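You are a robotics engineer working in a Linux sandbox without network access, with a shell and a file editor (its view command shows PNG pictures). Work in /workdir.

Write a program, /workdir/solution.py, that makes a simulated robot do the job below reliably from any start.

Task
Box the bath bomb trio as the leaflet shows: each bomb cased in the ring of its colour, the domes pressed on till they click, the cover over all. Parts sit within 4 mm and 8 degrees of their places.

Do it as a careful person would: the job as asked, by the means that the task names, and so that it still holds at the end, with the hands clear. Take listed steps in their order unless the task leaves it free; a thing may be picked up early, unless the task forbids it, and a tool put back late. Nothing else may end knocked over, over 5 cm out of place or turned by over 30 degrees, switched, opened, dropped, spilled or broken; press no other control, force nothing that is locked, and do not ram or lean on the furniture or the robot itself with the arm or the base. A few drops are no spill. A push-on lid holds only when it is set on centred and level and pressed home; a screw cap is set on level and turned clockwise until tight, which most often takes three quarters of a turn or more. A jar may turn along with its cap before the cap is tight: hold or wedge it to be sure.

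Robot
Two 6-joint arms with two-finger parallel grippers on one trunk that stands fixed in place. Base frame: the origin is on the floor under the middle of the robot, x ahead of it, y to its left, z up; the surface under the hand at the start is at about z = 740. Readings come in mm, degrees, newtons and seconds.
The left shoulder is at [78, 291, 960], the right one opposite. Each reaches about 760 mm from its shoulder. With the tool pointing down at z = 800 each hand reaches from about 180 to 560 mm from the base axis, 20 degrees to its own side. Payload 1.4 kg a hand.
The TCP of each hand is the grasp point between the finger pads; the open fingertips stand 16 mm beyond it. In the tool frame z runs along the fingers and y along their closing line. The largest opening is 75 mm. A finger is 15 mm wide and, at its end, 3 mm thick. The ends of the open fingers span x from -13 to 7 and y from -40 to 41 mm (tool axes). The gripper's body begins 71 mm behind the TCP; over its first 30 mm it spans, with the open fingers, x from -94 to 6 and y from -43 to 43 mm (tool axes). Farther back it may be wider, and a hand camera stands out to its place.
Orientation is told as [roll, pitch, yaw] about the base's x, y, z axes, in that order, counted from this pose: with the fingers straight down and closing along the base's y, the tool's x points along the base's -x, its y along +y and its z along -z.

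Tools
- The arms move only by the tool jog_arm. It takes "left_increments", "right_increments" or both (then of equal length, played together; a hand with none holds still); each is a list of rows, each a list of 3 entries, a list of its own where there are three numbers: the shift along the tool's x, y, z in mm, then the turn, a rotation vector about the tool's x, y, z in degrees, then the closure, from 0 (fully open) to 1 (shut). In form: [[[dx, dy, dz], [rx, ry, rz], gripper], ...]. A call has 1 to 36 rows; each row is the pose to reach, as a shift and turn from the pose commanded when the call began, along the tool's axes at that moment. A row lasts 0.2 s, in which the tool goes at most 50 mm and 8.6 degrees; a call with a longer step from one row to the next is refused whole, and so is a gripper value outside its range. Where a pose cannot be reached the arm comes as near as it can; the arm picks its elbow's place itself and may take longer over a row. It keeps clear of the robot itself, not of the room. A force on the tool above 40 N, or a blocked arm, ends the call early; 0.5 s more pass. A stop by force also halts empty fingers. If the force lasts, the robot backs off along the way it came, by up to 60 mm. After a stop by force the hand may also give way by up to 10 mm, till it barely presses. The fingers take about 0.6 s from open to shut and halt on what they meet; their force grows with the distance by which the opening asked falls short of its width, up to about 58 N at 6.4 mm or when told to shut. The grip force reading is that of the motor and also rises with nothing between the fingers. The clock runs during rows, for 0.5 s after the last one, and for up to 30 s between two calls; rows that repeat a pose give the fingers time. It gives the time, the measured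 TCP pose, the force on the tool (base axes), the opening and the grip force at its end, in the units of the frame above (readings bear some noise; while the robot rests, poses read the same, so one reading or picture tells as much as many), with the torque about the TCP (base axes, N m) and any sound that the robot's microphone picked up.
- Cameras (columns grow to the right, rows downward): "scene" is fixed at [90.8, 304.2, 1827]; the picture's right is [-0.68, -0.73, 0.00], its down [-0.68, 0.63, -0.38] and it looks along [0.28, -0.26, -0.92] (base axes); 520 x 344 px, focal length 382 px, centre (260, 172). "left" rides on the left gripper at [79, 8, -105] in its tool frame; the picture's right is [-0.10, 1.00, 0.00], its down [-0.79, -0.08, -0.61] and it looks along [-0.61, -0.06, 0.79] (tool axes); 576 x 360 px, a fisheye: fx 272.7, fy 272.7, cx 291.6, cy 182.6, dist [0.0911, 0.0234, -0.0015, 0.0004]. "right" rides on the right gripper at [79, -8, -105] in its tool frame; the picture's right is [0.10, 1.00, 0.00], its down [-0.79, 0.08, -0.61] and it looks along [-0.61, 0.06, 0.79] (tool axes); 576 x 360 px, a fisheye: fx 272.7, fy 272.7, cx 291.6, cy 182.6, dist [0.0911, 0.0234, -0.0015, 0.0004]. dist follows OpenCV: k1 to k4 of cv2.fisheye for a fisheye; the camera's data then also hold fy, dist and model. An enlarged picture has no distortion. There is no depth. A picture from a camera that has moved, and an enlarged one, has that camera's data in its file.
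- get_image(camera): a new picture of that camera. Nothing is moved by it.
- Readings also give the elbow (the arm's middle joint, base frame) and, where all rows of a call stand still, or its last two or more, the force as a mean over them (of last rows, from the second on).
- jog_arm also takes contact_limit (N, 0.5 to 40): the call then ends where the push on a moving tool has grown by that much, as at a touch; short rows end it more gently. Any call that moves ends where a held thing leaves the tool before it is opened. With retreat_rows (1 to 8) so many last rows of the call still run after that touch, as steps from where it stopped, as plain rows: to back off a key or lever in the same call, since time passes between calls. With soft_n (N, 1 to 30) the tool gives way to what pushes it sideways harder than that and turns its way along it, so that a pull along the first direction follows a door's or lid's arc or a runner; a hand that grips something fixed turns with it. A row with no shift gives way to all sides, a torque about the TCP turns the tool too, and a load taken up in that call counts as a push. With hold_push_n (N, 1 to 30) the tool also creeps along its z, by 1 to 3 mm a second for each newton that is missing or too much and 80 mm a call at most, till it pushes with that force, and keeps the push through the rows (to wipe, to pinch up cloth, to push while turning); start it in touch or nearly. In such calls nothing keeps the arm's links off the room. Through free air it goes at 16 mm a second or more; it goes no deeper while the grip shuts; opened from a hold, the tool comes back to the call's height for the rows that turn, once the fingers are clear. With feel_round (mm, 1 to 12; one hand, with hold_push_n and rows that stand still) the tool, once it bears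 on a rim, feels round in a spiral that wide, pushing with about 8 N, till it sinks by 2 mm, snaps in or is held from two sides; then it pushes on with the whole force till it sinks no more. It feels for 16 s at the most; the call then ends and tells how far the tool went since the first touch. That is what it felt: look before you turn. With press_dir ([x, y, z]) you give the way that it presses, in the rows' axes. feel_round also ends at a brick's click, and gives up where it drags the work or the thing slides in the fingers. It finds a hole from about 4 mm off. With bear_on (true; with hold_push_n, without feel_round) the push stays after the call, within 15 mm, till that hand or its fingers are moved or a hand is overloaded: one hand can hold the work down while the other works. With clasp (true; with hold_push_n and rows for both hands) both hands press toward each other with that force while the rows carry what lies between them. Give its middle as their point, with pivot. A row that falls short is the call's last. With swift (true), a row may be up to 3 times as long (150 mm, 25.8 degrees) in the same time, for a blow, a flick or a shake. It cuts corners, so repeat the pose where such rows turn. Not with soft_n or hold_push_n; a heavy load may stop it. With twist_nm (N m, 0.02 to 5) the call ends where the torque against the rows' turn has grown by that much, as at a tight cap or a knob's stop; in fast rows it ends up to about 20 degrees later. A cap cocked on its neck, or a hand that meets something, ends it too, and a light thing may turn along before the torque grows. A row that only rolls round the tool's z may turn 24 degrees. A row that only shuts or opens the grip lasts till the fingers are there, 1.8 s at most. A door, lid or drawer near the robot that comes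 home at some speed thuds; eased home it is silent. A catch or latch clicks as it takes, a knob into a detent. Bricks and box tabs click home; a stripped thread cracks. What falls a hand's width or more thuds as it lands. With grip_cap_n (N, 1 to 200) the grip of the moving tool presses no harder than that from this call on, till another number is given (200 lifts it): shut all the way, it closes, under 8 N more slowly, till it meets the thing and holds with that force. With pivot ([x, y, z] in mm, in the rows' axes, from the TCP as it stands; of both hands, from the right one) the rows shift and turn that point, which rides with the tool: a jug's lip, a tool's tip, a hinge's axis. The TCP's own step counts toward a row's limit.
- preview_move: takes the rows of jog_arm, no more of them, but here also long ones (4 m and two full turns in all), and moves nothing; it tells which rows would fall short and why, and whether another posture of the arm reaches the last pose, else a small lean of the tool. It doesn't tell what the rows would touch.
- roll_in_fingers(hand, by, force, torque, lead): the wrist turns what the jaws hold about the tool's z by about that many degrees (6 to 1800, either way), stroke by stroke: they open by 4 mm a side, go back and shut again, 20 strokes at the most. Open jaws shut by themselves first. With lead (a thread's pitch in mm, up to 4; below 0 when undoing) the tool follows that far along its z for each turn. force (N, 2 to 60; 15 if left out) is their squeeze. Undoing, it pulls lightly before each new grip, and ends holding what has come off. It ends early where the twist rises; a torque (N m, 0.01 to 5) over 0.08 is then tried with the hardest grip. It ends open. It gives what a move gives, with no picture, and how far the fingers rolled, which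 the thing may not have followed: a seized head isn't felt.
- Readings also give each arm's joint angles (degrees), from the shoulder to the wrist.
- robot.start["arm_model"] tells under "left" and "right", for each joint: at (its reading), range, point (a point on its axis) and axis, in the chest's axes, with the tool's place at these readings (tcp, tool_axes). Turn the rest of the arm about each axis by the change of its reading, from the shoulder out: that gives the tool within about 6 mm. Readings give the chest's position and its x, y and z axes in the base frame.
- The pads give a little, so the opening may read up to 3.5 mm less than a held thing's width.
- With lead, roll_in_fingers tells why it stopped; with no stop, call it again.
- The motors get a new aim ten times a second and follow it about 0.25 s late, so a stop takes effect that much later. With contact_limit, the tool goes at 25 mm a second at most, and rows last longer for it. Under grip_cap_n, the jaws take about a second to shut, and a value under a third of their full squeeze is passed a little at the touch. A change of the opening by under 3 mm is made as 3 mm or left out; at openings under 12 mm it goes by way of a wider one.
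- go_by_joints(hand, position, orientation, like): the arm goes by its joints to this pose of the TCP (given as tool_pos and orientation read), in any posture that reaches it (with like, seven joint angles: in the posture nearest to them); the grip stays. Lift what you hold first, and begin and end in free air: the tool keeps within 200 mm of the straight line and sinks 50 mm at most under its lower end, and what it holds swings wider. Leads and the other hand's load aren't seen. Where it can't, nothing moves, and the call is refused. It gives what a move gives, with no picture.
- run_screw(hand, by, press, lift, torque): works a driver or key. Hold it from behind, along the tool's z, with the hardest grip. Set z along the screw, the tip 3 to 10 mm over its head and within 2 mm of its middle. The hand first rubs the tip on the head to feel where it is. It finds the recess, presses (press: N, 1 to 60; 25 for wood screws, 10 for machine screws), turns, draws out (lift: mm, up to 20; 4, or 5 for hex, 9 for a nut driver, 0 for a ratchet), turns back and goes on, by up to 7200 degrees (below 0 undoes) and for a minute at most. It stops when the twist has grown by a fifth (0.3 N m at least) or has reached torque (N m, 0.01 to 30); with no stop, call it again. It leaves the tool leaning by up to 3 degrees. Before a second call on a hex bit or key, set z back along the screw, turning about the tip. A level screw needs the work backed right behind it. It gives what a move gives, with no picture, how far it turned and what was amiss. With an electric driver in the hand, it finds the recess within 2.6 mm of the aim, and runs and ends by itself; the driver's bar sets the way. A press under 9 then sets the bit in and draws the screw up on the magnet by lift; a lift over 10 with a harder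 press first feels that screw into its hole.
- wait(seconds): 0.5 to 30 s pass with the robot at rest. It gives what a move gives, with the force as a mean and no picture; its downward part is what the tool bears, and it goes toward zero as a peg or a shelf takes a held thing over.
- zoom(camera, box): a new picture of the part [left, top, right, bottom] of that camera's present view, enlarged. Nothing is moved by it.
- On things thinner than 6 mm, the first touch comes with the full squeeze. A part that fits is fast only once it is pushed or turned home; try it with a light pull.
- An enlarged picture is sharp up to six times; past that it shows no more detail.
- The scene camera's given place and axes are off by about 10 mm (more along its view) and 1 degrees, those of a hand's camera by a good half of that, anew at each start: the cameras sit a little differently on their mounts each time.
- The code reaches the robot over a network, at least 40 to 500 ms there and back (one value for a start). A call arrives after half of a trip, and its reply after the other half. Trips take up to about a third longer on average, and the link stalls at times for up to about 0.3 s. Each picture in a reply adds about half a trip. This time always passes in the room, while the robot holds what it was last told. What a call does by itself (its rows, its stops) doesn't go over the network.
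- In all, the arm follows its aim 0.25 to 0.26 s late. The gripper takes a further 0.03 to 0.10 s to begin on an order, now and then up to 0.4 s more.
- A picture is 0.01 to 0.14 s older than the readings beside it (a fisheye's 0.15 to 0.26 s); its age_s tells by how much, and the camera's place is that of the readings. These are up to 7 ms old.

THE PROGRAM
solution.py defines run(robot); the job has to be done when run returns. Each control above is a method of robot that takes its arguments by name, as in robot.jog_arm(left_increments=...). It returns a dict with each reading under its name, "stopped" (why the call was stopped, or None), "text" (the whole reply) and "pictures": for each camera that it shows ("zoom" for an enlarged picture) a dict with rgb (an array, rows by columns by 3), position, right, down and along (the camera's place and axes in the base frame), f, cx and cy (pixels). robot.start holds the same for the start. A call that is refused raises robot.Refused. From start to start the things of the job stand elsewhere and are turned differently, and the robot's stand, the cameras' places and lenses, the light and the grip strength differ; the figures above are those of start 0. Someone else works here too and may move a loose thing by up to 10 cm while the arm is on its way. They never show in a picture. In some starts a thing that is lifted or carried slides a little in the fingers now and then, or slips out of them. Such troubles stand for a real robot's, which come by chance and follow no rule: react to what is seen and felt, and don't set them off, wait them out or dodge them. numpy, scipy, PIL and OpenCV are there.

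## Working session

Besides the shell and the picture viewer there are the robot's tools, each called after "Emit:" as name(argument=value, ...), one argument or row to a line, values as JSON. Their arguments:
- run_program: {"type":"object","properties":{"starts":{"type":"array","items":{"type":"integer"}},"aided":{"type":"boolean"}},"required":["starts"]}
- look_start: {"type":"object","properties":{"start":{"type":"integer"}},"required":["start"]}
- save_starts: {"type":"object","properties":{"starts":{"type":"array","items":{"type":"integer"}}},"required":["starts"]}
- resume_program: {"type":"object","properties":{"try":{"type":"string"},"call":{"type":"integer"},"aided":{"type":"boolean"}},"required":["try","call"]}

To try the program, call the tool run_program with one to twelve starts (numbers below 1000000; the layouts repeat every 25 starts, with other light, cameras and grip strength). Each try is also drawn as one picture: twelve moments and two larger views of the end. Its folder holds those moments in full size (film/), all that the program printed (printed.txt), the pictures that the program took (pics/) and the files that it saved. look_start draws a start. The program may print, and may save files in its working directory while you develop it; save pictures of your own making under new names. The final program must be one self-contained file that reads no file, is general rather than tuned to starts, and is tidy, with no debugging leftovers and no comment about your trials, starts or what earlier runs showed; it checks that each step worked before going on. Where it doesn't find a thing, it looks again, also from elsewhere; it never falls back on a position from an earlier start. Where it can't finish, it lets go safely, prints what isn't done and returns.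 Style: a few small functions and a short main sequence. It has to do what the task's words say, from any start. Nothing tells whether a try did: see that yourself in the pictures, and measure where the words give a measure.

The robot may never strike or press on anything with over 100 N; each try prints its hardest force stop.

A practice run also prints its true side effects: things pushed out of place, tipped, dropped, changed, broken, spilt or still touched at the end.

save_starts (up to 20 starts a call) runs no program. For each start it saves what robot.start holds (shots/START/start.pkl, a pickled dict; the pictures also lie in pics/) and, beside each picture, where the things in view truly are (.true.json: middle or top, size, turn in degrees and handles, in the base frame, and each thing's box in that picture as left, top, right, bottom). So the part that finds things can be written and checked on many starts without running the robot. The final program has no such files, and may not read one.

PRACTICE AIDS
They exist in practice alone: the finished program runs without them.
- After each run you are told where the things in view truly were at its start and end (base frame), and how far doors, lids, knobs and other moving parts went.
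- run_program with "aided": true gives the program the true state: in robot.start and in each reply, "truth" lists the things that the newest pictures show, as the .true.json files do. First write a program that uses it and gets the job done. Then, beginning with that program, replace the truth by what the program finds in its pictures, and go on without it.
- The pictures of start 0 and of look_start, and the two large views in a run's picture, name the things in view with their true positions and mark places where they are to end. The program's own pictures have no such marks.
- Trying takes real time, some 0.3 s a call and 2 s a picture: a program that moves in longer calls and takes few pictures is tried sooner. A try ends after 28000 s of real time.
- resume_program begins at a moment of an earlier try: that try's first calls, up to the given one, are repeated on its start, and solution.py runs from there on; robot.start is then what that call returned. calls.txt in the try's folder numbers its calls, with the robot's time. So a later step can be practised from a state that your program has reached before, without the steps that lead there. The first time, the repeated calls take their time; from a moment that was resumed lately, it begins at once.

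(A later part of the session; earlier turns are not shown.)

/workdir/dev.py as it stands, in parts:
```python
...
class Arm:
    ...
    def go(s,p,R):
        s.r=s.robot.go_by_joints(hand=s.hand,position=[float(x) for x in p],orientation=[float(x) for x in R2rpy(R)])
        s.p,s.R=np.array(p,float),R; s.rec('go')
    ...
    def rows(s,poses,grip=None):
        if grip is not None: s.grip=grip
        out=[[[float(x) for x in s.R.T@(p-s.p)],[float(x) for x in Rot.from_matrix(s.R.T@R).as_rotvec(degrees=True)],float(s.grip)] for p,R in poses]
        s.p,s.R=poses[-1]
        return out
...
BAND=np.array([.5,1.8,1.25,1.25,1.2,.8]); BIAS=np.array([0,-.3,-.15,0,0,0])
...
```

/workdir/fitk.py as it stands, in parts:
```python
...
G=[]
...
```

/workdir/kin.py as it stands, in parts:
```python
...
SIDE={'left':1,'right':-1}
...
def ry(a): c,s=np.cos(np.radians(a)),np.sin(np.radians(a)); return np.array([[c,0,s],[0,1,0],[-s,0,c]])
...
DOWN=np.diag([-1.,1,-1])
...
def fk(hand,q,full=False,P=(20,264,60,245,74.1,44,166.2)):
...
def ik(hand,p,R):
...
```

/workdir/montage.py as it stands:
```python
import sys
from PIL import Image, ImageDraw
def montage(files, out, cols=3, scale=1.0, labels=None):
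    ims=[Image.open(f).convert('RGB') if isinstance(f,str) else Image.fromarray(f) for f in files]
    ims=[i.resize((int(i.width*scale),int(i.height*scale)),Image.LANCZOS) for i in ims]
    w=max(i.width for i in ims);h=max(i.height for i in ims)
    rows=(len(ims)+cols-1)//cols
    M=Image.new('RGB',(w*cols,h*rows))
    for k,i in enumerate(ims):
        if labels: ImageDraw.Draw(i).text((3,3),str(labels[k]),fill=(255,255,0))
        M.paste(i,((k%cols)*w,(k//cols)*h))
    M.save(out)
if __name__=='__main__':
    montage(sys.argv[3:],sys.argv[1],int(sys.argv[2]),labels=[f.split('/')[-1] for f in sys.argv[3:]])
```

```bash
cd /workdir; cat > fitk2.py <<'E'
from fitk import *
for f,h,g,cp,cR in G[:5]:
    print(f,h)
    for e in sorted(g,key=lambda e:e['q'][1]):
        p,R=fk(h,e['q']); Rt=e['R']@cR.T; pt=e['p']-Rt@cp
        Rh=rz(-SIDE[h]*e['q'][0])
        print(e['q'].round(0).astype(int),'dp',(Rh.T@(pt-p)).round(1),'dR',(Rh.T@Rot.from_matrix(Rt@R.T).as_rotvec(degrees=True)).round(1),'tool',Rot.from_matrix(R.T@Rt).as_rotvec(degrees=True).round(1),'sd',np.sqrt(np.diag(e['cov'])).max().round(1))
E
python3 fitk2.py | tail -n +9
```

```text
runs/008_start12/pnp2.pkl left
[ 11  -5 124  27  87  -4] dp [ 3.1 -4.9 -2. ] dR [1.1 2.7 0.6] tool [-1.1  2.8  0. ] sd 2.3
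[ 28   7 108  49 117  57] dp [ 5.   1.8 -2. ] dR [0.8 3.4 0.4] tool [-3.1  0.9  1.4] sd 2.0
[  2  16 114  18  72 -25] dp [-0.5 -5.9 -1.5] dR [1.  2.5 0.3] tool [ 0.2  2.6 -0.5] sd 2.1
[ 26  18  95  47 110  41] dp [ 6.8  1.8 -0.4] dR [0.7 4.4 0.3] tool [-3.3  2.6  1.4] sd 1.4
[ 31  19 101  37  87  -6] dp [ 6.8  6.3 -7.6] dR [ 0.6  2.3 -0.7] tool [-0.1  2.3  0.8] sd 2.6
[27 26 82 61 92 12] dp [0.4 5.8 0.4] dR [ 0.4  2.3 -0.8] tool [-0.7  2.2  0.9] sd 1.2
[ 10  29  85  59  74 -66] dp [ 4.3 -7.  -5.7] dR [ 0.2  1.9 -0.6] tool [1.7 1.  0.1] sd 2.5
[ 42  33  84  39 104  27] dp [ 3.1 10.9 -7.9] dR [ 0.8  2.9 -0.6] tool [-1.6  2.1  1.5] sd 2.3
[ 40  35  74  60 118  67] dp [ 4.7  9.8 -5. ] dR [0.5 4.  0. ] tool [-3.4  0.9  2. ] sd 1.5
[ 17  35  79  40  76 -27] dp [ 4.7 -1.1 -7.4] dR [ 0.6  2.3 -0.6] tool [0.9 2.3 0.2] sd 1.9
[18 36 68 51 90  0] dp [ 3.1 -1.7 -4.1] dR [1.4 2.9 0.1] tool [-1.3  2.9  0.5] sd 2.7
[36 37 71 43 98 15] dp [ 3.3  8.4 -8.9] dR [ 0.6  2.7 -0.9] tool [-0.7  2.4  1.5] sd 2.5
[28 39 74 71 90  1] dp [9.6 2.  3.2] dR [0.7 3.5 0.2] tool [-0.7  3.5 -0.3] sd 1.8
[ 44  41  64  57 110  47] dp [ 1.3 11.5 -9.2] dR [ 1.1  2.8 -0.6] tool [-2.3  1.   1.8] sd 1.5
[10 41 60 70 89 -7] dp [ 3.1 -2.6  1.6] dR [1.2 3.  0.2] tool [-0.8  3.1 -0.1] sd 3.1
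[ 25  42  57  65 105  43] dp [ 6.3  3.  -4.5] dR [ 0.9  4.1 -0.2] tool [-3.2  2.2  1.5] sd 1.0
[ 6 48 51 78 92 44] dp [ 5.5 -0.8  2.3] dR [ 1.1  3.8 -0.3] tool [-3.4  2.   0.5] sd 1.3
[ 17  55  44  61  63 -52] dp [ 0.9 -0.6 -6.3] dR [ 0.7  2.1 -0.4] tool [ 1.4  1.7 -0.4] sd 2.6
runs/008_start12/pnp2.pkl right
[ 33  13 108  31  88  -4] dp [6.  6.  3.3] dR [ 0.4 -0.7 -5.4] tool [ 2.3 -0.7  5. ] sd 2.9
[ 27  19 106  24  81 -14] dp [1.3 6.9 2.8] dR [-0.  -0.4 -5.8] tool [ 3.2 -0.4  4.8] sd 2.7
[45 27 94 27 97 11] dp [2.1 2.  2.4] dR [ 1.2 -2.2 -4.4] tool [ 1.1 -1.9  4.6] sd 1.6
[29 27 87 42 88 -4] dp [ 4.1  7.3 -2.3] dR [ 0.2 -1.7 -4.5] tool [ 1.8 -1.7  4.1] sd 2.2
[ 32  30  87  52 102  49] dp [11.2  8.7  1.1] dR [-1.8 -2.6 -5.1] tool [ 0.6 -3.1  5.2] sd 2.7
[ 46  38  83  24  75 -18] dp [-6.5  8.8  3.4] dR [-0.1 -0.2 -5.4] tool [ 3.4 -0.2  4.2] sd 0.9
[ 51  39  63  52 101  22] dp [ 6.1  7.6 -0.4] dR [-0.2 -2.3 -5.2] tool [ 1.8 -2.2  4.9] sd 3.4
[28 40 66 76 87 48] dp [11.2  7.3 -3.7] dR [-3.2 -1.4 -4.8] tool [ 0.8 -3.4  4.8] sd 3.6
[ 41  41  73  41  80 -20] dp [-0.1  5.9 -0.4] dR [-1.  -0.6 -5.7] tool [ 3.6 -0.2  4.5] sd 1.4
[ 45  41  71  51 101  33] dp [4.5 4.  1.9] dR [-0.1 -2.7 -3.9] tool [-0.  -2.3  4.1] sd 1.4
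[29 43 62 72 94 43] dp [10.9  7.1 -2.4] dR [-2.4 -1.6 -5. ] tool [ 1.1 -2.7  5. ] sd 2.8
[39 44 59 62 93 10] dp [ 5.9  7.8 -0.4] dR [-1.5 -1.5 -5.4] tool [ 2.6 -1.7  4.9] sd 2.7
[34 49 58 76 85 52] dp [11.2  7.3 -5.2] dR [-3.7 -1.4 -4.9] tool [ 0.6 -3.8  4.9] sd 3.1
[ 48  49  55  42 110  28] dp [-0.2  8.7  3.7] dR [ 1.5 -3.5 -3.8] tool [-0.1 -2.1  5. ] sd 1.0
[ 35  50  53  52 107  34] dp [ 4.2 10.9  0.4] dR [-0.5 -3.5 -5. ] tool [ 0.9 -3.1  5.2] sd 1.5
[38 54 46 77 90  1] dp [ 6.4  3.4 -1.8] dR [-1.9 -1.5 -4.2] tool [ 2.1 -1.6  4.1] sd 2.6
[35 55 43 74 89 -5] dp [ 5.   6.6 -0.8] dR [-1.6 -0.9 -4.9] tool [ 2.3 -0.8  4.6] sd 1.9
runs/008_start16/pnp2.pkl left
[  7 -33 142  36  87  -4] dp [-1.   2.7 -7.1] dR [1.7 2.6 0.1] tool [-1.2  2.8  0.7] sd 1.1
[ 32 -19 131  53 118  61] dp [ 5.5  4.2 -3.6] dR [2.6 3.6 0.2] tool [-3.8 -0.8  2.2] sd 2.1
[ -6  -8 139  16  71 -27] dp [ 2.5 -6.8 -9.4] dR [2.2 3.  0.1] tool [-0.2  3.7  0.1] sd 2.1
[ 35  -6 128  34  87  -6] dp [  5.5  10.7 -11. ] dR [ 1.9  3.1 -0.5] tool [-1.1  3.3  1.1] sd 2.7
[ 12  -6 131  47  87 -23] dp [-1.2 -1.4  6.9] dR [3.2 3.8 0.1] tool [-1.4  4.8  0.1] sd 2.8
[ 30   1 113  55  92  12] dp [ 6.3 -0.3 -1.7] dR [3.2 4.3 0.6] tool [-4.1  3.5  0.3] sd 3.0
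[  6   5 117  52  74 -67] dp [ 4.1 -2.4 -6.8] dR [ 2.5  3.1 -0.8] tool [2.  3.5 0.2] sd 3.1
[ 48  10 116  30 104  28] dp [ -0.4  15.4 -11.2] dR [ 1.9  3.1 -0.8] tool [-2.5  1.7  2.2] sd 2.3
[ 47  10 108  51 119  69] dp [ 3.4 12.2 -7.5] dR [ 2.4  3.9 -0.5] tool [-3.6 -1.1  2.7] sd 1.6
[ 16  11 114  30  75 -28] dp [  4.1   1.1 -11.5] dR [ 2.2  3.3 -0.3] tool [0.  3.9 0.4] sd 1.9
[ 40  12 108  33  99  16] dp [  1.6  11.1 -12.9] dR [ 1.8  3.4 -0.7] tool [-2.1  2.6  1.9] sd 2.3
[ 27  14  99  51 105  44] dp [ 2.7  4.7 -8.4] dR [ 2.5  3.4 -0.4] tool [-3.8  0.6  1.9] sd 2.2
[ 51  16 101  46 110  48] dp [ -2.7  15.6 -10.7] dR [ 1.9  3.  -1.3] tool [-2.6  0.4  2.7] sd 2.8
[ 1 20 96 62 92 44] dp [ 1.7 -6.5  0.9] dR [ 3.4  3.4 -0.3] tool [-4.8  0.2  0.6] sd 3.5
[18 24 88 69 88 39] dp [ 4.1  1.1 -5.7] dR [ 2.7  3.  -0.8] tool [-4.   0.6  0.6] sd 3.2
[39 26 85 60 95 30] dp [ 1.  12.2 -9.5] dR [ 1.9  3.1 -1.3] tool [-2.9  1.7  1.8] sd 2.7
[ 42  34  78  67  90 -30] dp [ 3.1 10.8 -7.4] dR [ 1.7  3.3 -1.3] tool [0.2 3.7 1.3] sd 4.6
[28 35 71 73 90 42] dp [ 6.1  5.6 -7.4] dR [ 2.2  4.3 -0.7] tool [-4.5  1.7  0.7] sd 2.2
runs/008_start16/pnp2.pkl right
[ 48   1 121  29  88  -4] dp [-3.1  7.   4.5] dR [ 0.9 -1.4  2.1] tool [-1.7 -1.5 -1.4] sd 3.3
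[ 42  12 106  37  89  -3] dp [-3.8  6.5  4. ] dR [ 1.6 -1.3  2.3] tool [-2.4 -1.4 -1.4] sd 3.0
[ 47  18 105  47 102  49] dp [ 0.3 14.3  3.1] dR [ 1.9 -2.2  1.8] tool [-3.3 -0.  -1. ] sd 2.7
[ 59  19 105  23  97  11] dp [-5.2  6.5  1.5] dR [ 0.7 -1.2  2.2] tool [-2.  -1.  -1.3] sd 2.2
[ 47  22  88  48  70 -41] dp [-4.3 -4.4  7.5] dR [ 1.  -1.2  2.1] tool [-0.9 -1.6 -2. ] sd 2.1
[ 54  32  88  35  80 -20] dp [-3.9  0.   4.5] dR [ 1.1 -0.8  2. ] tool [-1.6 -1.1 -1.4] sd 2.0
[ 64  32  75  48 101  22] dp [-3.2  6.2 -0.8] dR [ 1.4 -1.1  2.1] tool [-2.5 -0.4 -1.1] sd 2.9
[ 59  32  86  46 101  33] dp [-5.2  5.9  2.2] dR [ 2.3 -2.   2.7] tool [-3.8 -0.3 -1.5] sd 1.8
[ 46  34  82  41 107  35] dp [-5.4 11.6  1.3] dR [ 1.6 -1.3  2.1] tool [-2.9  0.  -0.8] sd 1.4
[43 35 70 51 90  0] dp [-5.9  4.8  2.8] dR [ 1.6 -0.9  2.1] tool [-2.3 -0.9 -1.3] sd 2.5
[41 38 66 67 91  7] dp [-2.4  6.   1.4] dR [ 2.9 -1.7  2.1] tool [-3.4 -1.3 -1.6] sd 2.6
[ 59  39  74  34 111  28] dp [-5.8  9.5 -1.9] dR [ 1.  -0.7  2.4] tool [-2.5 -0.  -1.1] sd 1.4
[ 45  45  61  65 116  69] dp [-1.3 14.9 -0.6] dR [ 1.8 -1.6  1.4] tool [-2.5  1.2 -0.2] sd 2.5
[ 49  47  60  80  96 -39] dp [4.  3.5 4.9] dR [ 2.5 -0.1  0.6] tool [-1.7 -1.7 -0.9] sd 3.8
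[ 52  47  59  62 124  71] dp [-1.2 16.2 -2.9] dR [ 1.7 -1.3  1.6] tool [-2.4  1.3 -0.3] sd 1.7
[57 50 55 79 90 -1] dp [2.1 4.6 2.4] dR [ 2.5 -1.3  0.9] tool [-2.4 -1.4 -1. ] sd 3.3
[ 47  53  48  60 117  52] dp [-4.  13.7 -1.2] dR [ 1.8 -0.8  1.8] tool [-2.4  1.1 -0.6] sd 5.8
runs/008_start7/pnp2.pkl left
[ 37  -1 120  27  87  -3] dp [  4.8  13.7 -23.1] dR [-0.9  6.1  2.8] tool [-0.4  6.  -3.1] sd 1.3
[ 29  13 105  37  92   3] dp [  4.9  11.8 -20.7] dR [-0.4  5.9  2.7] tool [-1.1  5.9 -2.5] sd 1.1
[ 51  14 100  49 117  56] dp [  0.6  27.7 -17.7] dR [-0.3  6.5  3.7] tool [-6.5  3.5 -0.3] sd 1.5
[ 23  14 116  17  72 -25] dp [  6.5   2.5 -20.9] dR [-0.8  6.8  2.5] tool [ 1.8  5.4 -4.5] sd 0.7
[ 46  26  84  49 109  40] dp [  3.9  23.4 -22.3] dR [-0.   6.5  3.6] tool [-5.7  4.7 -1. ] sd 2.0
[ 32  30  82  60  74 -66] dp [ -3.6   4.7 -10.7] dR [1.5 6.9 2.3] tool [ 4.8  4.1 -3.9] sd 6.1
[51 32 82 43 87 -6] dp [  4.1  18.2 -27.6] dR [-0.5  6.6  2.8] tool [ 0.   6.5 -3.1] sd 2.9
[48 39 62 68 92 12] dp [  4.5  16.8 -20.3] dR [0.7 7.5 3.7] tool [-2.9  7.1 -3.2] sd 2.5
[ 35  41  69  43  76 -27] dp [  6.1   4.2 -27.3] dR [-0.5  6.7  2.8] tool [ 1.9  5.6 -4.2] sd 1.9
[35 41 59 55 90  0] dp [  5.9   9.2 -23.5] dR [0.5 6.7 3.3] tool [-1.9  6.7 -2.8] sd 3.7
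[31 42 59 71 89 -7] dp [  0.5  14.3 -15.2] dR [-0.2  6.1  2.8] tool [ 0.5  6.1 -2.8] sd 3.7
[26 48 52 78 92 44] dp [  3.2  13.1 -14.6] dR [1.3 7.2 3.4] tool [-6.1  4.3 -3.1] sd 1.4
[ 30  51  48  70  64 -68] dp [ -3.2  -4.9 -22.7] dR [0.  6.7 2.8] tool [ 4.3  2.3 -5.5] sd 2.3
[ 57  52  50  53 104  27] dp [ 54.4  -4.2 -29.7] dR [-0.8  6.2  2.5] tool [-3.4  5.8 -1.1] sd 3.4
[49 55 45 81 89  1] dp [ -0.2  17.2 -11.7] dR [0.2 7.7 3.5] tool [-0.3  7.7 -3.6] sd 2.1
[ 33  58  39  71  56 -70] dp [ -7.6  -1.8 -23.3] dR [0.1 7.7 2.9] tool [ 4.3  2.3 -6.6] sd 1.4
[51 60 32 61 98 15] dp [ -0.9  23.2 -32.4] dR [-0.8  6.3  2.3] tool [-2.   6.2 -1.5] sd 1.9
```

```bash
cd /workdir; cat > fitk3.py <<'E'
from fitk import *
def fkx(h,q,X):
    s=SIDE[h]; D=lambda k:Rot.from_rotvec(X[k,3:],degrees=True).as_matrix()
    R0=D(0)@rz(-s*q[0]); p0=np.array([60,300*s,960.])+X[0,:3]; p1=p0+R0@([20,0,0]+X[1,:3])
    R1=R0@D(1)@ry(q[1]); p2=p1+R1@([0,0,264]+X[2,:3])
    R2=R1@D(2)@ry(q[2]); p3=p2+R2@([-60,0,245]+X[3,:3])
    R3=R2@D(3)@ry(q[3]); p4=p3+R3@([0,0,74.1]+X[4,:3])
    R4=R3@D(4)@rx(-s*(q[4]-90)); R5=R4@D(5)@rz(-s*q[5]); p=p4+R4@X[5,:3]+R5@[44,0,166.2]
    return p,R5
def run(name,PX,flex=0,gain=0,show=True):
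    print(name); PX=np.array(PX,float)
    idx=np.nonzero(PX.ravel())[0]
    for f,h,g,cp,cR in G:
        def fn(x,raw=False):
            X=np.zeros(36); X[idx]=x[18:]*PX.ravel()[idx]; X=X.reshape(6,6); m=x[:6]*[4,4,4,.6,.6,.6]; o=[]
            for e in g:
                p,R=fkx(h,e['q']+flex*x[6:12]*e['tau']+gain*x[12:18]*(e['q']-[30,30,90,50,90,0])/50,X)
                pc=p+R@(cp+m[:3]); Rc=R@cR@Rot.from_rotvec(m[3:],degrees=True).as_matrix()
                o.append(e['W']@np.r_[pc-e['p'],Rot.from_matrix(e['R'].T@Rc).as_rotvec(degrees=True)])
            return (np.array(o),m,X) if raw else np.r_[np.concatenate(o),x]
        r=least_squares(fn,np.zeros(18+len(idx)),loss='soft_l1'); o,m,X=fn(r.x,True)
        print(' ',f[9:16],h[0],'mad %.2f cost %.0f'%(np.median(abs(o))*1.48,r.cost),*([m.round(1),X.ravel()[idx].round(1),(r.x[6:12]*flex).round(2) if flex else '',(r.x[12:18]*gain).round(2) if gain else ''] if show else []))
J=np.zeros((6,6)); J[0,5]=J[1,4]=J[2,4]=J[3,4]=J[4,3]=J[5,5]=3
if __name__=='__main__':
    run('offsets',J,show=False)
    B=J.copy(); B[0]=[20,20,20,3,3,3]
    run('base+offsets',B)
    run('base+offsets+flex',B,flex=1)
    run('base+offsets+gain',B,gain=1,show=False)
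    F=np.tile([10,10,10,3,3,3],(6,1))
    run('all',F,show=False)
E
python3 fitk3.py | tail -n +9
```

```text
offsets
  start12 l mad 2.61 cost 154
  start12 r mad 1.37 cost 85
  start16 l mad 2.73 cost 196
  start16 r mad 1.21 cost 70
  start7/ l mad 2.69 cost 268
  start7/ r mad 1.90 cost 125
  start8/ l mad 1.34 cost 69
  start8/ r mad 1.76 cost 88
base+offsets
  start12 l mad 1.77 cost 89 [-2.6 -1.1 -0.9 -0.1  0.   0.1] [10.6 -8.3  2.   0.8 -0.2  0.7  0.7 -0.2  2.6  0.2  0.8]  
  start12 r mad 1.27 cost 77 [ -0.6   2.7 -12.5   0.5  -0.   -0. ] [ -2.2  -3.2 -11.2   1.2  -0.9   1.1   2.3  -1.2  -1.5   3.2   5.4]  
  start16 l mad 1.35 cost 93 [ 1.1  2.   2.5 -0.1 -0.2 -0.2] [16.4 -9.5 13.8  1.1  0.2 -0.3  0.7  2.5 -0.1 -1.8  0.4]  
  start16 r mad 0.85 cost 47 [  4.1  -1.9 -16.4   0.2   0.9   0.5] [ -8.8   2.2 -11.1   1.1  -1.3  -1.    2.5  -1.   -1.4  -2.   -1.9]  
  start7/ l mad 1.43 cost 180 [-5.6 -0.3 12.  -0.3  0.3  0.1] [22.9 -0.1  1.3  0.8 -0.5  0.1  1.3  0.2  5.2  0.4 -2.8]  
  start7/ r mad 1.55 cost 72 [-1.3  1.9  1.5 -0.5 -0.2 -0.2] [ 13.8  -4.3 -19.9   0.4  -0.6   0.8   0.4  -1.6   4.    1.3   0.8]  
  start8/ l mad 1.04 cost 62 [-0.4  1.8  0.6  0.3  0.4  0.2] [-1.6  0.1  1.6 -0.2 -1.4 -0.3  2.2  0.1 -1.1 -0.7  0.5]  
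  start8/ r mad 1.35 cost 54 [-1.3  3.2 -6.6  0.4  0.6  0.3] [ 13.1  -3.7 -24.2   1.   -1.    0.6   1.   -1.1   3.6  -0.4   2. ]  
base+offsets+flex
  start12 l mad 1.72 cost 78 [-2.3 -1.5 -0.9 -0.2  0.1  0.2] [ 16.2 -10.6  -3.7   0.8   0.3   0.7  -2.5  -0.7   3.3   0.1   0.8] [ 0.    0.14  0.22  0.11  0.27 -0.  ] 
  start12 r mad 1.29 cost 74 [ 0.2  2.9 -7.9  0.4 -0.1 -0.1] [ -0.4  -2.9 -12.3   1.2  -0.8   1.2   0.5   1.   -1.2   3.2   5.5] [ 0.    0.07 -0.36  0.84  1.21  0.  ] 
  start16 l mad 1.15 cost 86 [ 0.9  1.7  0.2 -0.2 -0.3 -0.3] [ 18.7 -11.5   7.3   1.    0.4  -0.1  -1.1   0.3   0.9  -1.9   0.6] [ 0.    0.13  0.41 -0.32  0.09 -0.  ] 
  start16 r mad 0.62 cost 39 [  4.5  -2.1 -11.7   0.3   0.9   0.5] [ -6.7   5.2 -12.1   0.7  -0.9  -0.9  -0.7  -1.3  -1.1  -1.9  -1.9] [-0.    0.12  0.22  0.25  0.55  0.  ] 
  start7/ l mad 1.36 cost 174 [-5.3 -0.5 11.8 -0.4  0.4  0.2] [25.9 -2.3 -0.8  0.9 -0.   0.2 -0.9 -1.4  5.5  0.4 -2.8] [ 0.    0.1   0.42 -0.23  0.2  -0.  ] 
  start7/ r mad 1.21 cost 64 [-1.9  2.5  1.9 -0.4 -0.2 -0.3] [ 18.7  -1.2 -30.7   0.1  -0.1   0.7  -3.5   0.7   5.7   1.2   0.7] [-0.    0.18 -0.46  0.87 -0.29  0.  ] 
  start8/ l mad 1.15 cost 60 [-0.3  1.7  0.5  0.2  0.4  0.2] [-0.7 -1.3  0.9 -0.2 -1.1 -0.2  1.1 -0.6 -0.9 -0.8  0.6] [0.   0.08 0.17 0.02 0.32 0.  ] 
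  start8/ r mad 0.72 cost 43 [0.3 3.9 2.2 0.2 0.5 0.2] [ 14.6  -1.8 -21.8   1.1  -0.7   0.6  -1.5   0.8   3.7  -0.2   1.9] [ 0.    0.13 -0.29  1.41  2.25 -0.  ] 
base+offsets+gain
  start12 l mad 1.77 cost 81
  start12 r mad 1.15 cost 64
  start16 l mad 1.12 cost 86
  start16 r mad 0.58 cost 31
  start7/ l mad 1.53 cost 172
  start7/ r mad 1.07 cost 51
  start8/ l mad 1.03 cost 59
  start8/ r mad 0.84 cost 35
all
  start12 l mad 1.15 cost 56
  start12 r mad 1.10 cost 54
  start16 l mad 0.88 cost 69
  start16 r mad 0.51 cost 26
  start7/ l mad 1.25 cost 145
  start7/ r mad 0.72 cost 35
  start8/ l mad 0.94 cost 44
  start8/ r mad 0.86 cost 37
```

```bash
cd /workdir; cat >> dev.py <<'E'
def joint_path(a,tq,n):
    q0=a.q; d=tq-q0
    t=np.linspace(0,1,n+1)[1:]
    Q=[q0+d*x+BIAS+BAND*np.sign(d)*np.minimum(1,abs(d)/.1)*min(1,(i+1)/2) for i,x in enumerate(t)]
    return [fk(a.hand,q) for q in Q+[Q[-1]]*2+[(Q[-1]+tq+BIAS)/2,tq+BIAS]]
def both_move(A,TQ):
    n=2
    ok=lambda P:all(np.linalg.norm(x[0]-y[0])<45 and Rot.from_matrix(x[1].T@y[1]).magnitude()<np.radians(8) for x,y in zip(P,P[1:]))
    while not all(ok([(a.p,a.R)]+joint_path(a,q,n)) for a,q in zip(A,TQ)) and n<32: n+=1
    r=A[0].robot.jog_arm(**{a.hand+'_increments':a.rows(joint_path(a,q,n)) for a,q in zip(A,TQ)})
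    for a in A: a.r=r
E
cat > solution.py <<'E'
import sys; sys.path.insert(0,'/workdir')
from dev import *
def run(robot):
    A=[Arm(robot,h) for h in SIDE]
    P=[([290,400,1000],-3),([400,400,1040],20),([420,150,1040],20),([300,150,1000],0)]
    pose=lambda a,k:(np.array(P[k][0])*[1,SIDE[a.hand],1],ry(-P[k][1])@DOWN)
    for a in A: a.go(*pose(a,0))
    res=[]; T={}
    for k in range(4):
        both_move(A,[ik(a.hand,*pose(a,k)) for a in A])
        for a in A:
            for box in (None,[20,0,220,200],[190,0,390,200],[360,0,560,200]):
                r=robot.zoom(camera=a.hand,box=box) if box else robot.get_image(camera=a.hand)
                res.append(dict(hand=a.hand,k=k,box=box,q=a.q,pic=list(r['pictures'].values())[0]))
                for t in r['truth']: T[t['name'],tuple(t['centre'])]=t
    pickle.dump((list(T.values()),res),open('res.pkl','wb'))
E
```

```text
(no output)
```

Emit:
run_program(
  starts=[0,1,3,5,7,11,13,17,18,20,23,24],
  aided=true,
)

```text
start 0: the program ran to its end; ended at 26 s after 38 calls; force stops 0; side effects: none; picture: runs/009_start0/film.png
truly, at the start (base frame, mm): gift tray middle [363.0, -28.0, 755.0], turned -154.0 degrees; case cup middle [295.0, 159.0, 760.0], turned 153.0 degrees; small bath bomb middle [576.0, 327.0, 762.0], turned 104.0 degrees; case cup middle [345.0, 434.0, 757.0], turned 153.0 degrees; small bath bomb middle [444.0, 347.0, 768.0], turned 59.0 degrees; case cup middle [309.0, 319.0, 760.0], turned 38.0 degrees; small bath bomb middle [399.0, 180.0, 772.0], turned -90.0 degrees; ribboned cover middle [552.0, -366.0, 788.0], turned -170.0 degrees; case dome middle [327.0, -163.0, 762.0], turned 105.0 degrees; case dome middle [307.0, -260.0, 762.0], turned 80.0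 degrees; case dome middle [352.0, -363.0, 762.0], turned 115.0 degrees; bath bomb board middle [399.0, -10.0, 747.0], turned -90.0 degrees; bath bomb leaflet middle [697.0, 21.0, 873.0], turned -85.0 degrees
truly, at the end (base frame, mm): gift tray middle [363.0, -28.0, 755.0], turned -154.0 degrees; case cup middle [295.0, 159.0, 760.0], turned 153.0 degrees; small bath bomb middle [576.0, 327.0, 762.0], turned 104.0 degrees; case cup middle [345.0, 434.0, 757.0], turned 153.0 degrees; small bath bomb middle [444.0, 347.0, 768.0], turned 59.0 degrees; case cup middle [309.0, 319.0, 760.0], turned 38.0 degrees; small bath bomb middle [399.0, 180.0, 772.0], turned -90.0 degrees; ribboned cover middle [552.0, -366.0, 788.0], turned -170.0 degrees; case dome middle [327.0, -163.0, 762.0], turned 105.0 degrees; case dome middle [307.0, -260.0, 762.0], turned 80.0 degrees; case dome middle [352.0, -363.0, 762.0], turned 115.0 degrees; bath bomb board middle [399.0, -10.0, 747.0], turned -90.0 degrees; bath bomb leaflet middle [697.0, 21.0, 873.0], turned -85.0 degrees

start 1: the program ran to its end; ended at 36 s after 38 calls; force stops 0; side effects: none; picture: runs/009_start1/film.png
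truly, at the start (base frame, mm): gift tray middle [426.0, -1.0, 755.0], turned -176.0 degrees; case cup middle [451.0, -110.0, 760.0], turned -75.0 degrees; small bath bomb middle [456.0, 333.0, 768.0], turned -164.0 degrees; case cup middle [579.0, 445.0, 754.0], turned -132.0 degrees; small bath bomb middle [289.0, 365.0, 768.0], turned -170.0 degrees; case cup middle [404.0, 454.0, 760.0], turned 167.0 degrees; small bath bomb middle [350.0, 214.0, 768.0], turned 22.0 degrees; ribboned cover middle [566.0, -314.0, 787.0], turned 110.0 degrees; case dome middle [342.0, -122.0, 762.0], turned 95.0 degrees; case dome middle [350.0, -240.0, 762.0], turned 116.0 degrees; case dome middle [411.0, -400.0, 761.0], turned -127.0 degrees; bath bomb board middle [399.0, 40.0, 747.0], turned -90.0 degrees
truly, at the end (base frame, mm): gift tray middle [426.0, -1.0, 755.0], turned -176.0 degrees; case cup middle [451.0, -110.0, 760.0], turned -75.0 degrees; small bath bomb middle [456.0, 333.0, 768.0], turned -164.0 degrees; case cup middle [579.0, 445.0, 754.0], turned -132.0 degrees; small bath bomb middle [289.0, 365.0, 768.0], turned -170.0 degrees; case cup middle [404.0, 454.0, 760.0], turned 167.0 degrees; small bath bomb middle [350.0, 214.0, 768.0], turned 22.0 degrees; ribboned cover middle [566.0, -314.0, 787.0], turned 110.0 degrees; case dome middle [342.0, -122.0, 762.0], turned 95.0 degrees; case dome middle [350.0, -240.0, 762.0], turned 116.0 degrees; case dome middle [411.0, -400.0, 761.0], turned -127.0 degrees; bath bomb board middle [399.0, 40.0, 747.0], turned -90.0 degrees

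start 3: the program ran to its end; ended at 18 s after 38 calls; force stops 0; side effects: none; picture: runs/009_start3/film.png
truly, at the start (base frame, mm): gift tray middle [449.0, 40.0, 755.0], turned -90.0 degrees; case cup middle [532.0, -25.0, 760.0], turned -86.0 degrees; small bath bomb middle [356.0, 425.0, 768.0], turned -1.0 degrees; case cup middle [470.0, 284.0, 760.0], turned -136.0 degrees; small bath bomb middle [447.0, 487.0, 762.0], turned 93.0 degrees; case cup middle [540.0, 389.0, 760.0], turned -95.0 degrees; small bath bomb middle [333.0, 118.0, 768.0], turned -135.0 degrees; ribboned cover middle [542.0, -334.0, 788.0], turned -48.0 degrees; case dome middle [318.0, 15.0, 762.0], turned 58.0 degrees; case dome middle [379.0, -399.0, 761.0], turned -154.0 degrees; case dome middle [296.0, -207.0, 762.0], turned 53.0 degrees; bath bomb board middle [399.0, 40.0, 747.0], turned -90.0 degrees
truly, at the end (base frame, mm): gift tray middle [449.0, 40.0, 755.0], turned -90.0 degrees; case cup middle [532.0, -25.0, 760.0], turned -86.0 degrees; small bath bomb middle [356.0, 425.0, 768.0], turned -1.0 degrees; case cup middle [470.0, 284.0, 760.0], turned -136.0 degrees; small bath bomb middle [447.0, 487.0, 762.0], turned 93.0 degrees; case cup middle [540.0, 389.0, 760.0], turned -95.0 degrees; small bath bomb middle [333.0, 118.0, 768.0], turned -135.0 degrees; ribboned cover middle [542.0, -334.0, 788.0], turned -48.0 degrees; case dome middle [318.0, 15.0, 762.0], turned 58.0 degrees; case dome middle [379.0, -399.0, 761.0], turned -154.0 degrees; case dome middle [296.0, -207.0, 762.0], turned 53.0 degrees; bath bomb board middle [399.0, 40.0, 747.0], turned -90.0 degrees; bath bomb leaflet middle [698.0, 63.0, 873.0], turned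 -84.0 degrees

start 5: the program ran to its end; ended at 28 s after 38 calls; force stops 0; side effects: none; picture: runs/009_start5/film.png
truly, at the start (base frame, mm): gift tray middle [539.0, -88.0, 755.0], turned -90.0 degrees; case cup middle [447.0, -182.0, 760.0], turned -144.0 degrees; small bath bomb middle [573.0, 268.0, 768.0], turned -141.0 degrees; case cup middle [679.0, 249.0, 754.0], turned -167.0 degrees; small bath bomb middle [394.0, 298.0, 768.0], turned 24.0 degrees; case cup middle [486.0, 401.0, 754.0], turned -55.0 degrees; small bath bomb middle [445.0, 16.0, 768.0], turned -170.0 degrees; ribboned cover middle [629.0, -433.0, 788.0], turned -72.0 degrees; case dome middle [473.0, -278.0, 762.0], turned -90.0 degrees; case dome middle [395.0, -366.0, 762.0], turned -131.0 degrees; case dome middle [446.0, -463.0, 762.0], turned -76.0 degrees
truly, at the end (base frame, mm): gift tray middle [539.0, -88.0, 755.0], turned -90.0 degrees; case cup middle [447.0, -182.0, 760.0], turned -144.0 degrees; small bath bomb middle [573.0, 268.0, 768.0], turned -141.0 degrees; case cup middle [679.0, 249.0, 754.0], turned -167.0 degrees; small bath bomb middle [394.0, 298.0, 768.0], turned 24.0 degrees; case cup middle [486.0, 401.0, 754.0], turned -55.0 degrees; small bath bomb middle [445.0, 16.0, 768.0], turned -170.0 degrees; ribboned cover middle [629.0, -433.0, 788.0], turned -72.0 degrees; case dome middle [473.0, -278.0, 762.0], turned -90.0 degrees; case dome middle [395.0, -366.0, 762.0], turned -131.0 degrees; case dome middle [446.0, -463.0, 762.0], turned -76.0 degrees; bath bomb board middle [489.0, -88.0, 747.0], turned -90.0 degrees

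start 7: the program ran to its end; ended at 19 s after 38 calls; force stops 0; side effects: none; picture: runs/009_start7/film.png
truly, at the start (base frame, mm): gift tray middle [497.0, -106.0, 755.0], turned -89.0 degrees; case cup middle [361.0, -90.0, 760.0], turned -121.0 degrees; small bath bomb middle [567.0, 218.0, 768.0], turned -152.0 degrees; case cup middle [330.0, 166.0, 760.0], turned 68.0 degrees; small bath bomb middle [344.0, 254.0, 768.0], turned -115.0 degrees; case cup middle [624.0, 330.0, 754.0], turned 158.0 degrees; small bath bomb middle [396.0, 91.0, 768.0], turned -179.0 degrees; ribboned cover middle [589.0, -465.0, 788.0], turned -48.0 degrees; case dome middle [376.0, -218.0, 762.0], turned -124.0 degrees; case dome middle [338.0, -377.0, 762.0], turned 58.0 degrees; case dome middle [392.0, -473.0, 762.0], turned 27.0 degrees; bath bomb board middle [447.0, -107.0, 747.0], turned -89.0 degrees
truly, at the end (base frame, mm): gift tray middle [497.0, -106.0, 755.0], turned -89.0 degrees; case cup middle [361.0, -90.0, 760.0], turned -121.0 degrees; small bath bomb middle [567.0, 218.0, 768.0], turned -152.0 degrees; case cup middle [330.0, 166.0, 760.0], turned 68.0 degrees; small bath bomb middle [344.0, 254.0, 768.0], turned -115.0 degrees; case cup middle [624.0, 330.0, 754.0], turned 158.0 degrees; small bath bomb middle [396.0, 91.0, 768.0], turned -179.0 degrees; ribboned cover middle [589.0, -465.0, 788.0], turned -48.0 degrees; case dome middle [376.0, -218.0, 762.0], turned -124.0 degrees; case dome middle [338.0, -377.0, 762.0], turned 58.0 degrees; case dome middle [392.0, -473.0, 762.0], turned 27.0 degrees; bath bomb board middle [447.0, -107.0, 747.0], turned -89.0 degrees

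start 11: the program ran to its end; ended at 15 s after 38 calls; force stops 0; side effects: none; picture: runs/009_start11/film.png
truly, at the start (base frame, mm): gift tray middle [485.0, 70.0, 755.0], turned 11.0 degrees; case cup middle [614.0, 239.0, 760.0], turned 115.0 degrees; small bath bomb middle [553.0, 364.0, 768.0], turned -50.0 degrees; case cup middle [414.0, 422.0, 760.0], turned 36.0 degrees; small bath bomb middle [679.0, 327.0, 762.0], turned -39.0 degrees; case cup middle [522.0, 481.0, 757.0], turned -45.0 degrees; small bath bomb middle [686.0, 128.0, 762.0], turned -100.0 degrees; ribboned cover middle [644.0, -298.0, 788.0], turned 5.0 degrees; case dome middle [429.0, -116.0, 762.0], turned -67.0 degrees; case dome middle [393.0, -292.0, 762.0], turned -110.0 degrees; case dome middle [447.0, -383.0, 762.0], turned -168.0 degrees; bath bomb board middle [499.0, 40.0, 747.0], turned -90.0 degrees
truly, at the end (base frame, mm): gift tray middle [485.0, 70.0, 755.0], turned 11.0 degrees; case cup middle [614.0, 239.0, 760.0], turned 115.0 degrees; small bath bomb middle [553.0, 364.0, 768.0], turned -50.0 degrees; case cup middle [414.0, 422.0, 760.0], turned 36.0 degrees; small bath bomb middle [679.0, 327.0, 762.0], turned -39.0 degrees; case cup middle [522.0, 481.0, 757.0], turned -45.0 degrees; small bath bomb middle [686.0, 128.0, 762.0], turned -100.0 degrees; ribboned cover middle [644.0, -298.0, 788.0], turned 5.0 degrees; case dome middle [429.0, -116.0, 762.0], turned -67.0 degrees; case dome middle [393.0, -292.0, 762.0], turned -110.0 degrees; case dome middle [447.0, -383.0, 762.0], turned -168.0 degrees; bath bomb board middle [499.0, 40.0, 747.0], turned -90.0 degrees

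start 13: the program ran to its end; ended at 23 s after 38 calls; force stops 0; side effects: none; picture: runs/009_start13/film.png
truly, at the start (base frame, mm): gift tray middle [460.0, 52.0, 755.0], turned 121.0 degrees; case cup middle [597.0, 214.0, 760.0], turned -95.0 degrees; small bath bomb middle [426.0, 290.0, 768.0], turned 134.0 degrees; case cup middle [634.0, 319.0, 760.0], turned -85.0 degrees; small bath bomb middle [596.0, 422.0, 768.0], turned 54.0 degrees; case cup middle [682.0, 470.0, 757.0], turned -13.0 degrees; small bath bomb middle [504.0, 236.0, 772.0], turned -91.0 degrees; ribboned cover middle [666.0, -303.0, 788.0], turned -162.0 degrees; case dome middle [406.0, -136.0, 762.0], turned 109.0 degrees; case dome middle [387.0, -233.0, 762.0], turned -97.0 degrees; case dome middle [440.0, -397.0, 760.0], turned 71.0 degrees; bath bomb board middle [501.0, 46.0, 747.0], turned -91.0 degrees
truly, at the end (base frame, mm): gift tray middle [460.0, 52.0, 755.0], turned 121.0 degrees; case cup middle [597.0, 214.0, 760.0], turned -95.0 degrees; small bath bomb middle [426.0, 290.0, 768.0], turned 134.0 degrees; case cup middle [634.0, 319.0, 760.0], turned -85.0 degrees; small bath bomb middle [596.0, 422.0, 768.0], turned 54.0 degrees; case cup middle [682.0, 470.0, 757.0], turned -13.0 degrees; small bath bomb middle [504.0, 236.0, 772.0], turned -91.0 degrees; ribboned cover middle [666.0, -303.0, 788.0], turned -162.0 degrees; case dome middle [406.0, -136.0, 762.0], turned 109.0 degrees; case dome middle [387.0, -233.0, 762.0], turned -97.0 degrees; case dome middle [440.0, -397.0, 760.0], turned 71.0 degrees; bath bomb board middle [501.0, 46.0, 747.0], turned -91.0 degrees

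start 17: the program ran to its end; ended at 42 s after 38 calls; force stops 0; side effects: none; picture: runs/009_start17/film.png
truly, at the start (base frame, mm): gift tray middle [452.0, 18.0, 755.0], turned -69.0 degrees; case cup middle [520.0, 199.0, 760.0], turned 13.0 degrees; small bath bomb middle [306.0, 338.0, 768.0], turned -178.0 degrees; case cup middle [484.0, 480.0, 758.0], turned 101.0 degrees; small bath bomb middle [474.0, 329.0, 768.0], turned -141.0 degrees; case cup middle [572.0, 373.0, 757.0], turned 148.0 degrees; small bath bomb middle [328.0, 132.0, 768.0], turned -26.0 degrees; ribboned cover middle [404.0, -412.0, 787.0], turned -104.0 degrees; case dome middle [286.0, 19.0, 762.0], turned 105.0 degrees; case dome middle [285.0, -228.0, 762.0], turned -2.0 degrees; case dome middle [401.0, -217.0, 762.0], turned -67.0 degrees; bath bomb board middle [399.0, 40.0, 747.0], turned -90.0 degrees; bath bomb leaflet middle [726.0, 86.0, 873.0], turned -84.0 degrees
truly, at the end (base frame, mm): gift tray middle [452.0, 18.0, 755.0], turned -69.0 degrees; case cup middle [520.0, 199.0, 760.0], turned 13.0 degrees; small bath bomb middle [306.0, 338.0, 768.0], turned -178.0 degrees; case cup middle [484.0, 480.0, 758.0], turned 101.0 degrees; small bath bomb middle [474.0, 329.0, 768.0], turned -141.0 degrees; case cup middle [572.0, 373.0, 757.0], turned 148.0 degrees; small bath bomb middle [328.0, 132.0, 768.0], turned -26.0 degrees; ribboned cover middle [404.0, -412.0, 787.0], turned -104.0 degrees; case dome middle [286.0, 19.0, 762.0], turned 105.0 degrees; case dome middle [285.0, -228.0, 762.0], turned -2.0 degrees; case dome middle [401.0, -217.0, 762.0], turned -67.0 degrees; bath bomb board middle [399.0, 40.0, 747.0], turned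 -90.0 degrees

start 18: the program ran to its end; ended at 28 s after 38 calls; force stops 0; side effects: none; picture: runs/009_start18/film.png
truly, at the start (base frame, mm): gift tray middle [501.0, -78.0, 755.0], turned -108.0 degrees; case cup middle [629.0, 110.0, 760.0], turned -64.0 degrees; small bath bomb middle [621.0, 403.0, 762.0], turned -80.0 degrees; case cup middle [637.0, 201.0, 760.0], turned 43.0 degrees; small bath bomb middle [485.0, 241.0, 768.0], turned -172.0 degrees; case cup middle [712.0, 342.0, 760.0], turned -98.0 degrees; small bath bomb middle [496.0, 159.0, 768.0], turned -1.0 degrees; ribboned cover middle [651.0, -334.0, 788.0], turned -90.0 degrees; case dome middle [471.0, -264.0, 762.0], turned -7.0 degrees; case dome middle [461.0, -412.0, 762.0], turned 110.0 degrees; case dome middle [552.0, -390.0, 762.0], turned 5.0 degrees
truly, at the end (base frame, mm): gift tray middle [501.0, -78.0, 755.0], turned -108.0 degrees; case cup middle [629.0, 110.0, 760.0], turned -64.0 degrees; small bath bomb middle [621.0, 403.0, 762.0], turned -80.0 degrees; case cup middle [637.0, 201.0, 760.0], turned 43.0 degrees; small bath bomb middle [485.0, 241.0, 768.0], turned -172.0 degrees; case cup middle [712.0, 342.0, 760.0], turned -98.0 degrees; small bath bomb middle [496.0, 159.0, 768.0], turned -1.0 degrees; ribboned cover middle [651.0, -334.0, 788.0], turned -90.0 degrees; case dome middle [471.0, -264.0, 762.0], turned -7.0 degrees; case dome middle [461.0, -412.0, 762.0], turned 110.0 degrees; case dome middle [552.0, -390.0, 762.0], turned 5.0 degrees; bath bomb board middle [556.0, -49.0, 747.0], turned -90.0 degrees

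start 20: the program ran to its end; ended at 24 s after 38 calls; force stops 0; side effects: none; picture: runs/009_start20/film.png
truly, at the start (base frame, mm): gift tray middle [376.0, -105.0, 755.0], turned -90.0 degrees; case cup middle [220.0, -18.0, 760.0], turned -116.0 degrees; small bath bomb middle [249.0, 260.0, 768.0], turned 173.0 degrees; case cup middle [525.0, 257.0, 754.0], turned 148.0 degrees; small bath bomb middle [253.0, 131.0, 768.0], turned 68.0 degrees; case cup middle [475.0, 172.0, 760.0], turned -91.0 degrees; small bath bomb middle [294.0, 32.0, 768.0], turned -9.0 degrees; ribboned cover middle [452.0, -498.0, 788.0], turned 65.0 degrees; case dome middle [249.0, -130.0, 762.0], turned 32.0 degrees; case dome middle [309.0, -355.0, 762.0], turned 98.0 degrees; case dome middle [201.0, -573.0, 756.0], turned -2.0 degrees; bath bomb board middle [326.0, -105.0, 747.0], turned -90.0 degrees; bath bomb leaflet middle [659.0, -130.0, 873.0], turned -75.0 degrees
truly, at the end (base frame, mm): gift tray middle [376.0, -105.0, 755.0], turned -90.0 degrees; case cup middle [220.0, -18.0, 760.0], turned -116.0 degrees; small bath bomb middle [249.0, 260.0, 768.0], turned 173.0 degrees; case cup middle [525.0, 257.0, 754.0], turned 148.0 degrees; small bath bomb middle [253.0, 131.0, 768.0], turned 68.0 degrees; case cup middle [475.0, 172.0, 760.0], turned -91.0 degrees; small bath bomb middle [294.0, 32.0, 768.0], turned -9.0 degrees; ribboned cover middle [452.0, -498.0, 788.0], turned 65.0 degrees; case dome middle [249.0, -130.0, 762.0], turned 32.0 degrees; case dome middle [309.0, -355.0, 762.0], turned 98.0 degrees; case dome middle [201.0, -573.0, 756.0], turned -2.0 degrees; bath bomb board middle [326.0, -105.0, 747.0], turned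 -90.0 degrees; bath bomb leaflet middle [659.0, -130.0, 873.0], turned -75.0 degrees

start 23: the program ran to its end; ended at 16 s after 38 calls; force stops 0; side effects: none; picture: runs/009_start23/film.png
truly, at the start (base frame, mm): gift tray middle [434.0, 66.0, 755.0], turned 173.0 degrees; case cup middle [565.0, 269.0, 760.0], turned -13.0 degrees; small bath bomb middle [359.0, 416.0, 768.0], turned -46.0 degrees; case cup middle [536.0, 378.0, 760.0], turned -67.0 degrees; small bath bomb middle [335.0, 327.0, 768.0], turned -76.0 degrees; case cup middle [562.0, 475.0, 760.0], turned 116.0 degrees; small bath bomb middle [412.0, 232.0, 768.0], turned -42.0 degrees; ribboned cover middle [625.0, -219.0, 787.0], turned -155.0 degrees; case dome middle [448.0, -56.0, 762.0], turned -10.0 degrees; case dome middle [368.0, -329.0, 762.0], turned -52.0 degrees; case dome middle [485.0, -379.0, 756.0], turned 123.0 degrees
truly, at the end (base frame, mm): gift tray middle [434.0, 66.0, 755.0], turned 173.0 degrees; case cup middle [565.0, 269.0, 760.0], turned -13.0 degrees; small bath bomb middle [359.0, 416.0, 768.0], turned -46.0 degrees; case cup middle [536.0, 378.0, 760.0], turned -67.0 degrees; small bath bomb middle [335.0, 327.0, 768.0], turned -76.0 degrees; case cup middle [562.0, 475.0, 760.0], turned 116.0 degrees; small bath bomb middle [412.0, 232.0, 768.0], turned -42.0 degrees; ribboned cover middle [625.0, -219.0, 787.0], turned -155.0 degrees; case dome middle [448.0, -56.0, 762.0], turned -10.0 degrees; case dome middle [368.0, -329.0, 762.0], turned -52.0 degrees; case dome middle [485.0, -379.0, 756.0], turned 123.0 degrees; bath bomb board middle [449.0, 90.0, 747.0], turned -90.0 degrees

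start 24: the program ran to its end; ended at 24 s after 38 calls; force stops 0; side effects: none; picture: runs/009_start24/film.png
truly, at the start (base frame, mm): gift tray middle [502.0, 20.0, 755.0], turned -3.0 degrees; case cup middle [608.0, 131.0, 760.0], turned -66.0 degrees; small bath bomb middle [448.0, 411.0, 768.0], turned 16.0 degrees; case cup middle [627.0, 292.0, 760.0], turned -85.0 degrees; small bath bomb middle [464.0, 336.0, 768.0], turned 29.0 degrees; case cup middle [683.0, 389.0, 760.0], turned -120.0 degrees; small bath bomb middle [533.0, 134.0, 768.0], turned -172.0 degrees; ribboned cover middle [710.0, -311.0, 788.0], turned 102.0 degrees; case dome middle [688.0, -134.0, 762.0], turned -81.0 degrees; case dome middle [489.0, -242.0, 762.0], turned 170.0 degrees; case dome middle [528.0, -374.0, 762.0], turned 157.0 degrees
truly, at the end (base frame, mm): gift tray middle [502.0, 20.0, 755.0], turned -3.0 degrees; case cup middle [608.0, 131.0, 760.0], turned -66.0 degrees; small bath bomb middle [448.0, 411.0, 768.0], turned 16.0 degrees; case cup middle [627.0, 292.0, 760.0], turned -85.0 degrees; small bath bomb middle [464.0, 336.0, 768.0], turned 29.0 degrees; case cup middle [683.0, 389.0, 760.0], turned -120.0 degrees; small bath bomb middle [533.0, 134.0, 768.0], turned -172.0 degrees; ribboned cover middle [710.0, -311.0, 788.0], turned 102.0 degrees; case dome middle [688.0, -134.0, 762.0], turned -81.0 degrees; case dome middle [489.0, -242.0, 762.0], turned 170.0 degrees; case dome middle [528.0, -374.0, 762.0], turned 157.0 degrees; bath bomb board middle [551.0, 34.0, 747.0], turned -89.0 degrees
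```

```bash
cd /workdir; df -h . | tail -1; du -sh runs; python3 - <<'E'
from montage import montage
import pickle
T,res=pickle.load(open('runs/009_start20/res.pkl','rb'))
montage([r['pic']['rgb'][::-1,::-1].copy() for r in res if r['hand']=='right'],'v/m.png',4,scale=.6)
E
```

```text
/dev/vda        252G  2.1G   80G   3% /
728M	runs
```

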